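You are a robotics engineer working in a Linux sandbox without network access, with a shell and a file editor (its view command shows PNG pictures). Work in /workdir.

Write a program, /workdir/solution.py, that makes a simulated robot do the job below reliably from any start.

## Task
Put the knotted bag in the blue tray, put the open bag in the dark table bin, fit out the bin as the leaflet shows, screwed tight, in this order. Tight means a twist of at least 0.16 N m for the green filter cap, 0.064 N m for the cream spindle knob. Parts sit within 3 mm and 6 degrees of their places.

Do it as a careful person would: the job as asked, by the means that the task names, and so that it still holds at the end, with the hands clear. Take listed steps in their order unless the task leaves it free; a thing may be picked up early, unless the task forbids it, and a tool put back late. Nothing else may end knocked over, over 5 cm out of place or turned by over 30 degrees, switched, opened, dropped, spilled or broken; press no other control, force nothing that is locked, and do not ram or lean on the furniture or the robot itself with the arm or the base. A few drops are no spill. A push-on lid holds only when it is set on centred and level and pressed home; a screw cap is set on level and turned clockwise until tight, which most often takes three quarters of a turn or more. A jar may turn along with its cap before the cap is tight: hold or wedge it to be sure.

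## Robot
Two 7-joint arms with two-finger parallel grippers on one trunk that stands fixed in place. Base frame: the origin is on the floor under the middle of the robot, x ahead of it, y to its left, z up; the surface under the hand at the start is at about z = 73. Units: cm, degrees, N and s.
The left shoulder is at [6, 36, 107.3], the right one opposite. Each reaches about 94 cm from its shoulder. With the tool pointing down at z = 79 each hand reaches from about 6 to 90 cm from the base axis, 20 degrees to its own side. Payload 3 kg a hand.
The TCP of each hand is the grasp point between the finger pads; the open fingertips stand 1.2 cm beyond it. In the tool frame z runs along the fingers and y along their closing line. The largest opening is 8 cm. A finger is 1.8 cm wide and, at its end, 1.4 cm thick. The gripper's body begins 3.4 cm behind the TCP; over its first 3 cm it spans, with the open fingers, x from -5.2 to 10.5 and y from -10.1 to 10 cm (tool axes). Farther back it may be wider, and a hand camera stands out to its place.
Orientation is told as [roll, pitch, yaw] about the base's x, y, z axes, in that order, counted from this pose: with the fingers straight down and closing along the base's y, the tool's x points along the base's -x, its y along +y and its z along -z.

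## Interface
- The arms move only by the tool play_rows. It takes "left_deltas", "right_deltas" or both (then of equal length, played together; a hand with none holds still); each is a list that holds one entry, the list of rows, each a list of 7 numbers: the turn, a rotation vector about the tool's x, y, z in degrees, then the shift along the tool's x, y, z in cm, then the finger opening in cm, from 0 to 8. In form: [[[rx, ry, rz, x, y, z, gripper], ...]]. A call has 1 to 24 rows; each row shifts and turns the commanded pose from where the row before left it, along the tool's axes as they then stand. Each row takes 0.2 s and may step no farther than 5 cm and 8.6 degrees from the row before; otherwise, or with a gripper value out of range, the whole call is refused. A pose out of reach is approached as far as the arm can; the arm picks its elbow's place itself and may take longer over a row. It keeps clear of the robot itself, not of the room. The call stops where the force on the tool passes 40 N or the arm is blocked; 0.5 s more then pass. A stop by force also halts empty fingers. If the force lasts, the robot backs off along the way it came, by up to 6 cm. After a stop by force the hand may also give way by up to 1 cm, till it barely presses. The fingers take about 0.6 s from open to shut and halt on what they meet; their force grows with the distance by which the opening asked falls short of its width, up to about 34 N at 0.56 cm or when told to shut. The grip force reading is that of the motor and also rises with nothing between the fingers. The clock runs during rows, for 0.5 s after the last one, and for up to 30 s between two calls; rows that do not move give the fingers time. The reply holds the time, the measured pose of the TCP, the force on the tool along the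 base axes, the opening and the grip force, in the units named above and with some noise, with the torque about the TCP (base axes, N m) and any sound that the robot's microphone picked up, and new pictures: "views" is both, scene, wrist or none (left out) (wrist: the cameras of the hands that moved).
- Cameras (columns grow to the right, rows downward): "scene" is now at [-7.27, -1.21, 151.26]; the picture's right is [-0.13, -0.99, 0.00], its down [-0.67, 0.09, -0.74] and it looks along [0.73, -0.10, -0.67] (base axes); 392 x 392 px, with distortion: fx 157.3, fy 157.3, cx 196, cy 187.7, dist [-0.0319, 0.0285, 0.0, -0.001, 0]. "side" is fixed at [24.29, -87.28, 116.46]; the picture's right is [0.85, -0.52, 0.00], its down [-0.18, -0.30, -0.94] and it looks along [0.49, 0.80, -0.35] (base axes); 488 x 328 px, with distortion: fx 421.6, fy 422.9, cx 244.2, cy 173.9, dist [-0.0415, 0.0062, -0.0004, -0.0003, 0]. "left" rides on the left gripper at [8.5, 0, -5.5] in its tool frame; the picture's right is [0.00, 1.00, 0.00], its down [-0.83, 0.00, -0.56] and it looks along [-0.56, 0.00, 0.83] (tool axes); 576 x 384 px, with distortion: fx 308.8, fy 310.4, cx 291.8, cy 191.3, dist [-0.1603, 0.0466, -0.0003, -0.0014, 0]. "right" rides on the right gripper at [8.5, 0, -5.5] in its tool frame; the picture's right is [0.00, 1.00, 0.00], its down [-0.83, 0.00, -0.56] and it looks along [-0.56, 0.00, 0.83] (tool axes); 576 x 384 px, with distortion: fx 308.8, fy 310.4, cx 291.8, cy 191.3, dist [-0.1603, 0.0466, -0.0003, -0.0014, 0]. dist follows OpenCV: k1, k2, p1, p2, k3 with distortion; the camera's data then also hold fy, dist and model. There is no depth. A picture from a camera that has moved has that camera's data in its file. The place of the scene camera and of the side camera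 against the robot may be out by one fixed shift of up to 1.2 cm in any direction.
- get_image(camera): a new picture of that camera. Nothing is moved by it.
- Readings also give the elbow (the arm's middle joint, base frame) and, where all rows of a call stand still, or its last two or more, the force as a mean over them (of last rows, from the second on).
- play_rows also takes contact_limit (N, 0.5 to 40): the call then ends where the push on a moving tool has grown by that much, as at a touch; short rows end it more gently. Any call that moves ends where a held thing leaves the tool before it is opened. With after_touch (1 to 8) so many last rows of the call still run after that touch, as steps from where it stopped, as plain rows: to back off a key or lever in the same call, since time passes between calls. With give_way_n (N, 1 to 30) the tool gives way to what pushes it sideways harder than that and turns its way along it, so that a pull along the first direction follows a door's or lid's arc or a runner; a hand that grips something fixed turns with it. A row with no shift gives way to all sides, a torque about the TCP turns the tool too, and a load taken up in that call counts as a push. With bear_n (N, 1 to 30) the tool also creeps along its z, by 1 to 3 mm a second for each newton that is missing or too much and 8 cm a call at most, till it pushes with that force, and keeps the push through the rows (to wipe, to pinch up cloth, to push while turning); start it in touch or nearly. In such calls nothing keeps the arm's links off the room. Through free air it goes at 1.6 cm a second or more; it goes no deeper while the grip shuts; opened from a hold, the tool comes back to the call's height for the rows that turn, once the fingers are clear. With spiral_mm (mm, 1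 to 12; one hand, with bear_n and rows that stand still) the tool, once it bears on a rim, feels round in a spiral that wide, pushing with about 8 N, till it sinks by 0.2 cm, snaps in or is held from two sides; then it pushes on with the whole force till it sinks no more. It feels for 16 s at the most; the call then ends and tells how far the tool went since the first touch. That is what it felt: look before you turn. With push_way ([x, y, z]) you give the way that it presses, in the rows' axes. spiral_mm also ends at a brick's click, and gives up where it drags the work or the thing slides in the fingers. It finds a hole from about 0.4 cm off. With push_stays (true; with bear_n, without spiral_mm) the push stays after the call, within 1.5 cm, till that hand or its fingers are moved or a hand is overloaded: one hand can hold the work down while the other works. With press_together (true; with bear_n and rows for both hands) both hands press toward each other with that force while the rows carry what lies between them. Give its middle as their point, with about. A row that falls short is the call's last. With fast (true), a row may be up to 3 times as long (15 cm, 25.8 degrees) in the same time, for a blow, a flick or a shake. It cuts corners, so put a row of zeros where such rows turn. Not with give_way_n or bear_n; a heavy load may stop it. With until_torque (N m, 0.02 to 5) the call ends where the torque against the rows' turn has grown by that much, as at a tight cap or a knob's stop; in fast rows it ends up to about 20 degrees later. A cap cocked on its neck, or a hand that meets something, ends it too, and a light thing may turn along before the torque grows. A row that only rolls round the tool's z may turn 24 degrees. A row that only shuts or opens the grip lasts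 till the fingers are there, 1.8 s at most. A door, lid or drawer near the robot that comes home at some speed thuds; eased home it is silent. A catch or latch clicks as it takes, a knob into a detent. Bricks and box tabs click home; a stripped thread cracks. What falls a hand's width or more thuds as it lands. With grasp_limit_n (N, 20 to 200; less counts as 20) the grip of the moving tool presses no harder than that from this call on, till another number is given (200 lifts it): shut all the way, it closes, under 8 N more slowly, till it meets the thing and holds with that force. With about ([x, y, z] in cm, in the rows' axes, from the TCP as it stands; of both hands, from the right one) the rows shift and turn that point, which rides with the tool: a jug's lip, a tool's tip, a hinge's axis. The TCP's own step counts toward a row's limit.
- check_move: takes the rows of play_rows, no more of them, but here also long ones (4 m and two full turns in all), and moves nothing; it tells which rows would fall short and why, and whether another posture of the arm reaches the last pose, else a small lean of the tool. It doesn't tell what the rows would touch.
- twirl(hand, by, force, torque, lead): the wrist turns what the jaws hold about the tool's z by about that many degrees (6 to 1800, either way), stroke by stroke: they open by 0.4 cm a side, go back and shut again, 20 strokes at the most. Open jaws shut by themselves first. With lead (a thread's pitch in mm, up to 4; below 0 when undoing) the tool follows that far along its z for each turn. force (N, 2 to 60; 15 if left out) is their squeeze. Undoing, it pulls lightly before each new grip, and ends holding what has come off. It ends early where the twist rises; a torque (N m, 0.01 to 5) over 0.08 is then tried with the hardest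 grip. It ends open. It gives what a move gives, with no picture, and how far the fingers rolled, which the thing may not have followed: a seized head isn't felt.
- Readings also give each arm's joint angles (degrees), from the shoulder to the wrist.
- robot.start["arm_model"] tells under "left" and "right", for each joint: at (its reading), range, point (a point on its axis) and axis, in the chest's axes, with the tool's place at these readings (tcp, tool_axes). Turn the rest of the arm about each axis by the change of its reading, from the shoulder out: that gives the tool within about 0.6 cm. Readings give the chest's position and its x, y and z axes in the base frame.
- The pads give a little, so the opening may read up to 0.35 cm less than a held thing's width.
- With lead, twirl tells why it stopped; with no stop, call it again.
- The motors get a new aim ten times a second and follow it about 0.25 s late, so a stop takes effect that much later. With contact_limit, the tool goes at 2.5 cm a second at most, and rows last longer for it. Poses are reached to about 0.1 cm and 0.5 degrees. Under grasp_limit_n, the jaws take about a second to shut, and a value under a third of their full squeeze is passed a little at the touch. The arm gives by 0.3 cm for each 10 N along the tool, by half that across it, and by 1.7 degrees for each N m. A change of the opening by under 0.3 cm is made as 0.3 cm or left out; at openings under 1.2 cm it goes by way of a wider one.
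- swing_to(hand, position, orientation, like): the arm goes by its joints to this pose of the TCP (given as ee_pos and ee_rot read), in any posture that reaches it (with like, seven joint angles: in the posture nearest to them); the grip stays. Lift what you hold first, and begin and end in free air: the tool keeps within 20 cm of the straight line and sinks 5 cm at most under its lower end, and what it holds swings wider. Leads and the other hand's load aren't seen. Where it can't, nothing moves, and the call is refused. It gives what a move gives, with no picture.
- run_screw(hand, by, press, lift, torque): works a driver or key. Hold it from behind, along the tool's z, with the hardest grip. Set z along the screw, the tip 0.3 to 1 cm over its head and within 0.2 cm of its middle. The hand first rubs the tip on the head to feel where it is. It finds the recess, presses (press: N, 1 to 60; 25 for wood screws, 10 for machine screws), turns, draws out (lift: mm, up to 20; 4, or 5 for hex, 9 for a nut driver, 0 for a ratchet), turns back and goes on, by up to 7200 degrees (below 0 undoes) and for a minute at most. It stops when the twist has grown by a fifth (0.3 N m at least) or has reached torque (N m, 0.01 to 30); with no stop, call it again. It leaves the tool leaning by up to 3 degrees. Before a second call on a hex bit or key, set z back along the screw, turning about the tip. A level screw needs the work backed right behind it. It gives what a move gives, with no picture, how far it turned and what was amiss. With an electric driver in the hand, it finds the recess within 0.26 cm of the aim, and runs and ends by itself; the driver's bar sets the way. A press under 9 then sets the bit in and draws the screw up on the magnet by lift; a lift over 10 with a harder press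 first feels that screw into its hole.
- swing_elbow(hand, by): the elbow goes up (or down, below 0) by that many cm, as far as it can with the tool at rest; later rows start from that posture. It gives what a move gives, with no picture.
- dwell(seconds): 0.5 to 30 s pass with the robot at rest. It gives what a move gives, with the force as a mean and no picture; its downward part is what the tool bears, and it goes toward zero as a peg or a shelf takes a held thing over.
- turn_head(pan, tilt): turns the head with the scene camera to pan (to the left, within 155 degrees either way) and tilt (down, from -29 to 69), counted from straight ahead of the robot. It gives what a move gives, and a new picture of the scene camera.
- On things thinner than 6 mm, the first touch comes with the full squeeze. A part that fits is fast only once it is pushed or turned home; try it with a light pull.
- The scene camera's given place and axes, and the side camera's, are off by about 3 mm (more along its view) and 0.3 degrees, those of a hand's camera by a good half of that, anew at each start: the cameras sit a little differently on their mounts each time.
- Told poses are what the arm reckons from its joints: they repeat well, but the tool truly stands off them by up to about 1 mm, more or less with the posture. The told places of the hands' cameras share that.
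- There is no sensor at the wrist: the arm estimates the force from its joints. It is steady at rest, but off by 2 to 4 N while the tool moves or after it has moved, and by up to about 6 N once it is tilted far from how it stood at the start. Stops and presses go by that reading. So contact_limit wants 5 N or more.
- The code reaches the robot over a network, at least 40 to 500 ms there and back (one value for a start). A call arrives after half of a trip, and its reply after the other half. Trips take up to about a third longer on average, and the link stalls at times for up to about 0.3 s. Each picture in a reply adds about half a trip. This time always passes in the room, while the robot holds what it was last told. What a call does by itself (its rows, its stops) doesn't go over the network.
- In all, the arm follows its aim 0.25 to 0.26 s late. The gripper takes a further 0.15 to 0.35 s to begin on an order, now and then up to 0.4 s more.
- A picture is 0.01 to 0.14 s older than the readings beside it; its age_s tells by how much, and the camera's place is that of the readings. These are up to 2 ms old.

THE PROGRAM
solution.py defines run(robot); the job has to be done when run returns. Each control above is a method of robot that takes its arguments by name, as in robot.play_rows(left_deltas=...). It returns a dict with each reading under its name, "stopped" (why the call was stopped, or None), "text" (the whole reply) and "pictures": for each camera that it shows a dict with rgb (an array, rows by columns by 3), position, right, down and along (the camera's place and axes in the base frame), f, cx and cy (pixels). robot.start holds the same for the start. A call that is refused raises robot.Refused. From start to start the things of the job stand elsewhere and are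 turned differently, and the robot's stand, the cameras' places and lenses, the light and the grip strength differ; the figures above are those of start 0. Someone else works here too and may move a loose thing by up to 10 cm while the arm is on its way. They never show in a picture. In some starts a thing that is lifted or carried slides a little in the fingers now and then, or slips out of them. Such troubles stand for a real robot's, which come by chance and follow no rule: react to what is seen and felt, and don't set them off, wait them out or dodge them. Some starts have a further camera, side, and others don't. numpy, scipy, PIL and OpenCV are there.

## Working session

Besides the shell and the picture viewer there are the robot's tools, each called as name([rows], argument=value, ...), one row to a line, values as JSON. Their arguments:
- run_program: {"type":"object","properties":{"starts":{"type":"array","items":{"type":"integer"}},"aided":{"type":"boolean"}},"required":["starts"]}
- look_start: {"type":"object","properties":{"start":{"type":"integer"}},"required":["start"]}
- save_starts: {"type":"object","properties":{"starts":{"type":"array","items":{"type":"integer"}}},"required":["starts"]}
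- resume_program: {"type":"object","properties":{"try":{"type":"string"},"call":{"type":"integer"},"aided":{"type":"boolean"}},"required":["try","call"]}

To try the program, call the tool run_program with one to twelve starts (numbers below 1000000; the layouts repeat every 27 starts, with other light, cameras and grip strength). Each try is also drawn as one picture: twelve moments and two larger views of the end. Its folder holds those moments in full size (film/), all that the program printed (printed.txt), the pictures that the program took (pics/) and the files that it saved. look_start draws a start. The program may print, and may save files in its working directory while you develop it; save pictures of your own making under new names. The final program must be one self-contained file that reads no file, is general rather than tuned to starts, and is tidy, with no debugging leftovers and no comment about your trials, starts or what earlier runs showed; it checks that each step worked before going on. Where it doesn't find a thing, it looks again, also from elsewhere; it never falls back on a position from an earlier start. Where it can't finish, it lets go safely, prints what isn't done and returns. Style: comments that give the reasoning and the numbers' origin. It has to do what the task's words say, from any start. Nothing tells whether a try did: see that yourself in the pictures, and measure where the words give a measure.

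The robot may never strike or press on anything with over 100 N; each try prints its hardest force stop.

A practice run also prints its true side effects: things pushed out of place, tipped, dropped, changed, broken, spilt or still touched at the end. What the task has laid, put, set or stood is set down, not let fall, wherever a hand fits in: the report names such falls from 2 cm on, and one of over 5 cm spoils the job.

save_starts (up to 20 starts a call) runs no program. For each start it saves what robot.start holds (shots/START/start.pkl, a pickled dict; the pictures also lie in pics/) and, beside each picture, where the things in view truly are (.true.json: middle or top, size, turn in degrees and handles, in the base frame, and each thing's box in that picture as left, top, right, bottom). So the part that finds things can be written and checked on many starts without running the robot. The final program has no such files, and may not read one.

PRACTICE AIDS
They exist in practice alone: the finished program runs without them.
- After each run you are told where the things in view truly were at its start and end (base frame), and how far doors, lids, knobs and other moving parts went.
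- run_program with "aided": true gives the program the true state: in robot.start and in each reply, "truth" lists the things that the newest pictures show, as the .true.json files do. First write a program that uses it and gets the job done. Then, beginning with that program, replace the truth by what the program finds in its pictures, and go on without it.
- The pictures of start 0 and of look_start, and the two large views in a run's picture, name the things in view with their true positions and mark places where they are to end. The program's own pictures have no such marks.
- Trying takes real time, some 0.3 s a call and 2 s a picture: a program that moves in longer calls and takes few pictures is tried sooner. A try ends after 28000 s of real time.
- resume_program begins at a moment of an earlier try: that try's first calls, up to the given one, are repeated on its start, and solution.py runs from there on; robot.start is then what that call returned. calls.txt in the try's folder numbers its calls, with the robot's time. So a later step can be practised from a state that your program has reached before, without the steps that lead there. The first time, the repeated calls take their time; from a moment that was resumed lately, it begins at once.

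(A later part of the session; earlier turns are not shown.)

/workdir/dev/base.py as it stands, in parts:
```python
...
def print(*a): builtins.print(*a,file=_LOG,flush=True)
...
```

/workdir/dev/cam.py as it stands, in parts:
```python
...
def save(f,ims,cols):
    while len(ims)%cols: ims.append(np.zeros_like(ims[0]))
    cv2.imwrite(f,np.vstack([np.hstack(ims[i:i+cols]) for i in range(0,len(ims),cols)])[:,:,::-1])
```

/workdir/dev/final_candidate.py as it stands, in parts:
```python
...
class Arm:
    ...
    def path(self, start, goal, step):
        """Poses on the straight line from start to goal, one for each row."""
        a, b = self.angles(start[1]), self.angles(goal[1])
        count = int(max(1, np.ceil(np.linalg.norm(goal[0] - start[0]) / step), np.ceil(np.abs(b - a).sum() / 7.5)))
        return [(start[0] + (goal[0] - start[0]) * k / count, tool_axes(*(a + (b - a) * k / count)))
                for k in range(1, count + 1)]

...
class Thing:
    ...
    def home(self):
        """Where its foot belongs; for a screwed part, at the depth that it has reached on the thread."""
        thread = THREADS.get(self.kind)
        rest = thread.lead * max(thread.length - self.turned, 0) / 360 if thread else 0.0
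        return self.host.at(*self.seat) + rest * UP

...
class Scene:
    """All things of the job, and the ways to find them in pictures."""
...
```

```bash
cd /workdir
grep -n -i "seat\b\|Thing(" src/20_things.py src/40_scene.py | head -24
python - <<'EOF'
import numpy as np
# ring, lid, filter, cap, roll near, roll far, knob near, knob far, brush, bottle
E={394:[(73.3,3.0),(73.3,3.0),(73.2,3.0),(73.3,3.0),(69.9,-7.0),(76.4,-7.3),(69.8,-7.0),(76.4,-7.2),(69.7,-12.2),(76.1,-12.5)],
398:[(73.5,3.2),(73.5,3.3),(73.5,3.2),(73.5,3.3),(70.2,-7.0),(76.7,-7.2),(70.1,-7.0),(76.7,-7.1),(70.1,-12.3),(76.6,-12.5)],
403:[(73.5,-6.5),(73.6,-6.4),(73.6,-6.5),(73.6,-6.4),(70.2,-16.7),(76.7,-16.8),(70.1,-16.7),(76.7,-16.8),(70.1,-22.1),(76.7,-22.1)],
405:[(73.6,-6.7),(73.7,-6.8),(73.6,-6.9),(73.7,-6.8),(70.1,-16.7),(76.7,-16.8),(70.1,-16.7),(76.7,-16.9),(70.0,-22.0),(76.5,-22.2)],
406:[(73.6,7.8),(73.5,7.7),(73.4,7.8),(73.5,7.7),(69.8,-2.1),(76.5,-2.6),(69.8,-2.2),(76.4,-2.6),(69.6,-7.5),(76.1,-7.9)],
407:[(73.4,8.1),(73.4,8.2),(73.3,8.2),(73.4,8.2),(69.8,-2.1),(76.3,-2.3),(69.8,-2.1),(76.4,-2.3),(69.6,-7.3),(76.2,-7.7)],
410:[(78.3,8.0),(78.2,8.0),(78.3,8.0),(78.2,8.0),(74.7,-2.2),(81.2,-2.6),(74.7,-2.2),(81.3,-2.5),(74.4,-7.5),(81.1,-7.8)],
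411:[(73.5,3.3),(73.5,3.2),(73.5,3.3),(73.5,3.2),(70.1,-6.8),(76.6,-6.9),(70.0,-6.8),(76.6,-7.0),(69.9,-12.1),(76.5,-12.4)],
413:[(73.7,3.2),(73.7,3.2),(73.7,3.3),(73.7,3.2),(70.3,-7.0),(76.7,-7.1),(70.2,-7.0),(76.8,-7.1),(70.1,-12.3),(76.7,-12.4)],
414:[(78.4,-2.0),(78.5,-1.9),(78.5,-1.9),(78.5,-1.9),(74.8,-12.2),(81.3,-12.4),(74.7,-12.1),(81.3,-12.4),(74.5,-17.4),(81.1,-17.7)],
416:[(78.9,-2.5),(78.8,-2.5),(78.8,-2.5),(78.8,-2.5),(75.2,-12.5),(81.8,-13.0),(75.2,-12.5),(81.8,-12.9),(74.9,-17.7),(81.6,-18.3)],
417:[(73.5,3.3),(73.4,3.3),(73.3,3.2),(73.4,3.3),(70.0,-6.9),(76.5,-7.0),(69.9,-6.9),(76.5,-7.1),(69.8,-12.2),(76.4,-12.4)]}
import importlib.util
s=importlib.util.spec_from_file_location('sol','solution.py'); m=importlib.util.module_from_spec(s)
import sys; sys.dont_write_bytecode=True; s.loader.exec_module(m)
sc=m.Scene(); sc.bin.pos=np.array([0,0,73.9]); sc.tray.pos=np.array([0,30,73.9])
H={}
for p in sc.parts:
    p.pos=p.home; H.setdefault(p.name,[]).append(p.home[:2])
srt=lambda l: sorted(l,key=lambda v:v[0])
M=np.array(H['rim ring']+H['lid']+H['filter']+H['filter cap']+srt(H['bag roll'])+srt(H['spindle knob'])+H['brush']+H['scent bottle'])
print(M.round(2).tolist())
for k,v in E.items():
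    P=np.array(v); a=(M-M.mean(0))@[1,1j]; b=(P-P.mean(0))@[1,1j]
    r=np.vdot(a,b); r/=abs(r)
    print(k,'largest miss %.1f mm'%(10*np.abs(b-a*r).max()))
EOF
cmp solution.py dev/final_candidate.py && echo same; ls runs/059_start403/pics/*.png | tail -36 | xargs -n1 basename | tr '\n' ' '; echo; ls runs/059_start407/pics/*.png | tail -30 | xargs -n1 basename | tr '\n' ' '
```

```text
src/20_things.py:206:    seat is the place for its foot in the frame of its host.
src/20_things.py:209:    def __init__(self, kind, host=None, seat=None):
src/20_things.py:211:        self.host, self.seat = host, seat
src/20_things.py:241:        return self.host.at(*self.seat) + rest * UP
src/40_scene.py:12:        self.bin, self.tray = Thing(BIN), Thing(TRAY)
src/40_scene.py:13:        self.knotted_bag = Thing(KNOTTED_BAG, self.tray, (0, 0, 0.4))
src/40_scene.py:14:        self.open_bag = Thing(OPEN_BAG, self.bin, (0, 0, 1.6))
src/40_scene.py:15:        self.ring = Thing(RING, self.bin, (0, 0, 13.8))
src/40_scene.py:16:        self.lid = Thing(LID, self.ring, (0, 0, 1.5))
src/40_scene.py:19:                      Thing(FILTER, self.lid, (0, 0, 2.6)), Thing(CAP, self.lid, (0, 0, 2.6)),
src/40_scene.py:20:                      *(Thing(ROLL, self.bin, (*spindle, 1.6)) for spindle in SPINDLES[::-1]),
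src/40_scene.py:21:                      *(Thing(KNOB, self.bin, (*spindle, 8.03)) for spindle in SPINDLES[::-1]),
src/40_scene.py:22:                      Thing(BRUSH, self.bin, (*BRUSH_SOCKET, 1.6)), Thing(BOTTLE, self.bin, (*BOTTLE_SOCKET, 1.6))]
src/40_scene.py:161:    def find_in_seat(self, part, views):
src/40_scene.py:162:        """See whether a part is in its seat."""
[[0.0, 0.0], [0.0, 0.0], [0.0, 0.0], [0.0, 0.0], [-3.3, -10.2], [3.3, -10.2], [-3.3, -10.2], [3.3, -10.2], [-3.3, -15.5], [3.3, -15.5]]
394 largest miss 1.7 mm
398 largest miss 1.4 mm
403 largest miss 1.3 mm
405 largest miss 2.3 mm
406 largest miss 1.6 mm
407 largest miss 1.7 mm
410 largest miss 2.0 mm
411 largest miss 1.1 mm
413 largest miss 1.2 mm
414 largest miss 1.5 mm
416 largest miss 1.7 mm
417 largest miss 1.2 mm
same
432_right.png 434_right.png 439_right.png 441_right.png 472_right.png 499_right.png 525_right.png 551_right.png 594_right.png 597_right.png 599_right.png 603_right.png 605_right.png 780_right.png 787_left.png 788_right.png 791_left.png 792_right.png 795_right.png 797_right.png 799_right.png 802_right.png 805_right.png 811_right.png 813_right.png 817_right.png 824_right.png 826_right.png 831_right.png 833_right.png 841_right.png 843_right.png 845_right.png 849_right.png 851_right.png 859_right.png 
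507_right.png 533_right.png 559_right.png 585_right.png 611_right.png 670_right.png 673_right.png 675_right.png 679_right.png 681_right.png 690_right.png 692_right.png 694_right.png 703_left.png 704_right.png 707_left.png 708_right.png 711_right.png 713_right.png 715_right.png 717_right.png 720_right.png 726_right.png 729_right.png 732_right.png 738_right.png 740_right.png 746_right.png 748_right.png 755_right.png 
```

```bash
cd /workdir && python - <<'EOF'
import glob,os
from PIL import Image,ImageDraw
for s,n,skip in ((403,24,3),(407,24,0)):
    fs=sorted(glob.glob(f'runs/059_start{s}/pics/*.png'))
    fs=fs[len(fs)-n-skip:len(fs)-skip]
    W,H=336,224
    im=Image.new('RGB',(W*6,H*4))
    for i,f in enumerate(fs):
        t=Image.open(f).convert('RGB').resize((W,H)); d=ImageDraw.Draw(t); d.rectangle((0,0,70,12),fill='black'); d.text((2,1),os.path.basename(f)[:-4],fill='yellow')
        im.paste(t,(W*(i%6),H*(i//6)))
    im.save(f'v/last_{s}.png')
EOF
```

```text
(no output)
```

View /workdir/v/last_403.png

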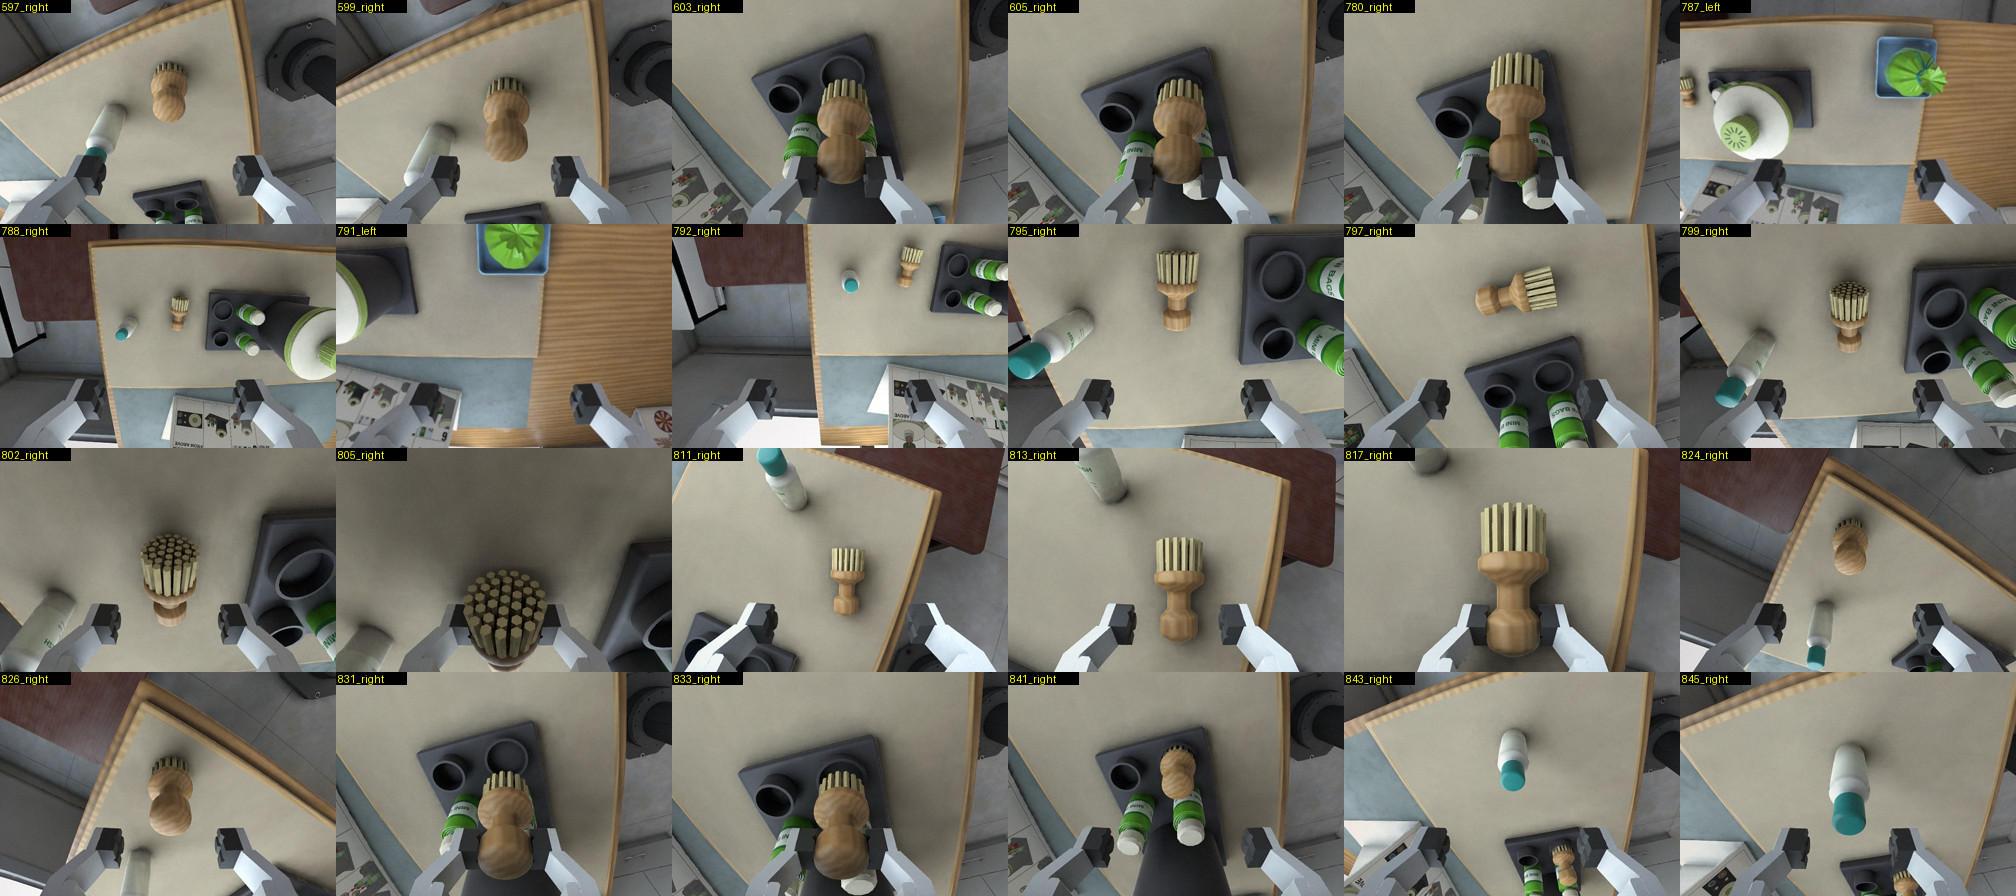

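View /workdir/v/last_407.png

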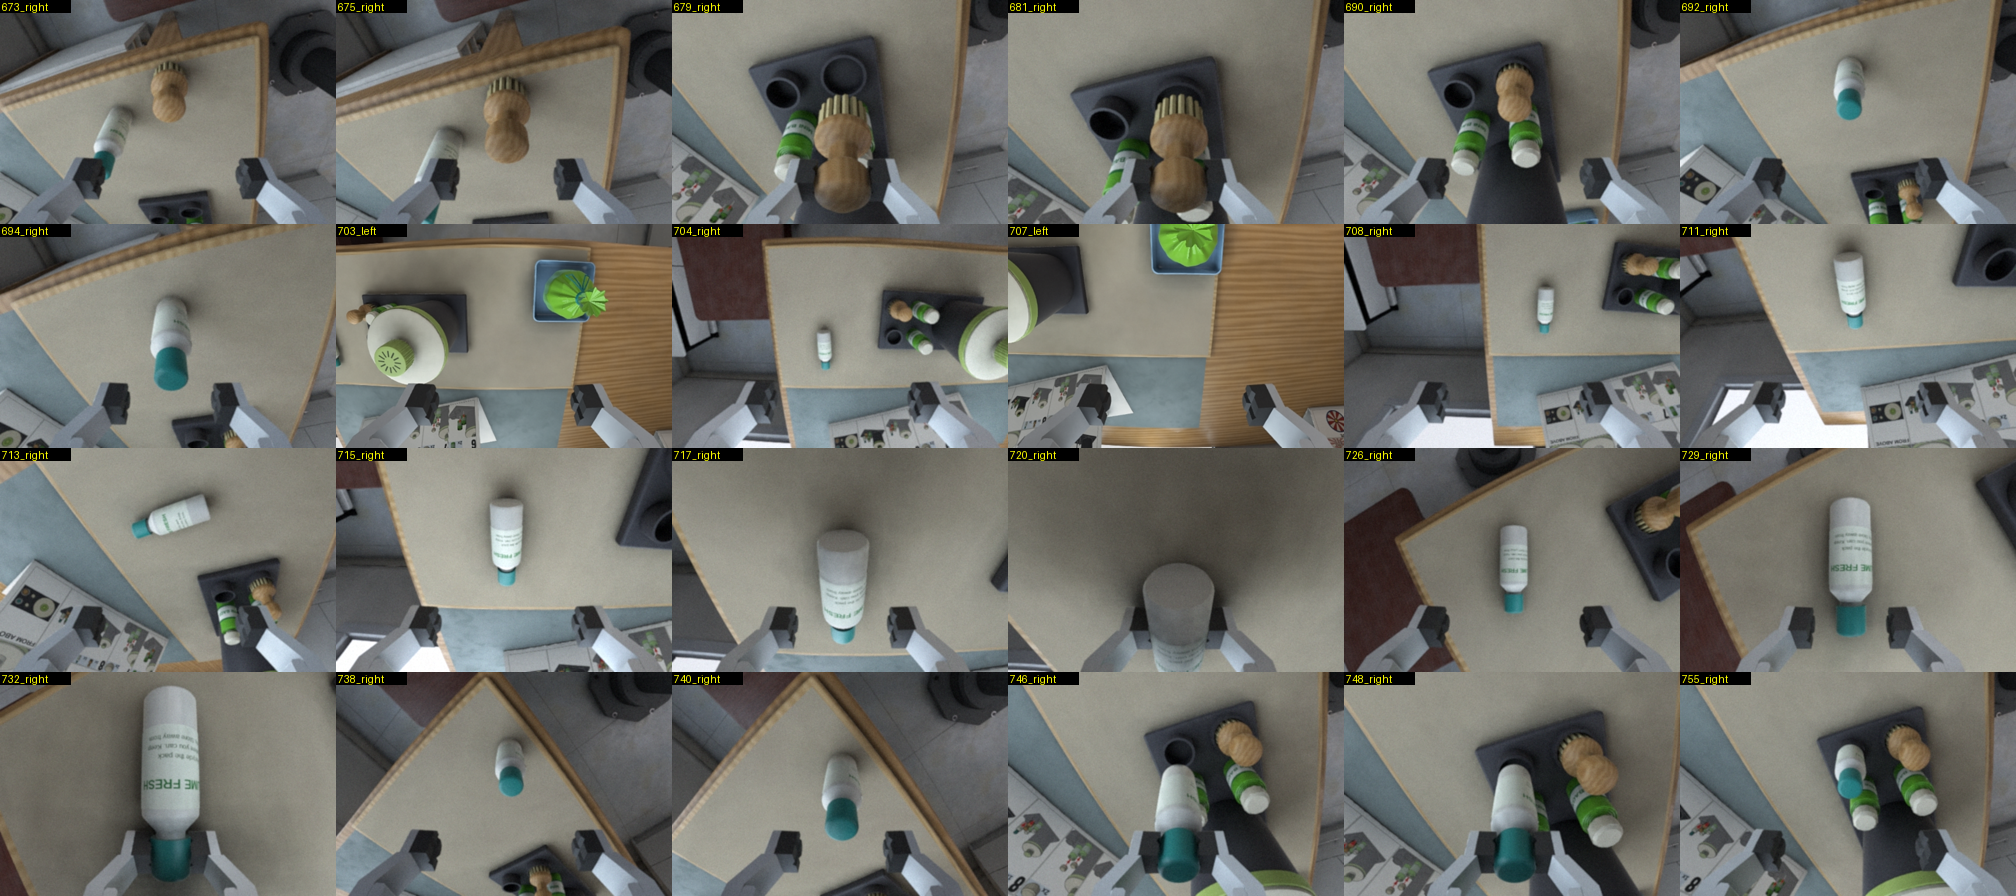

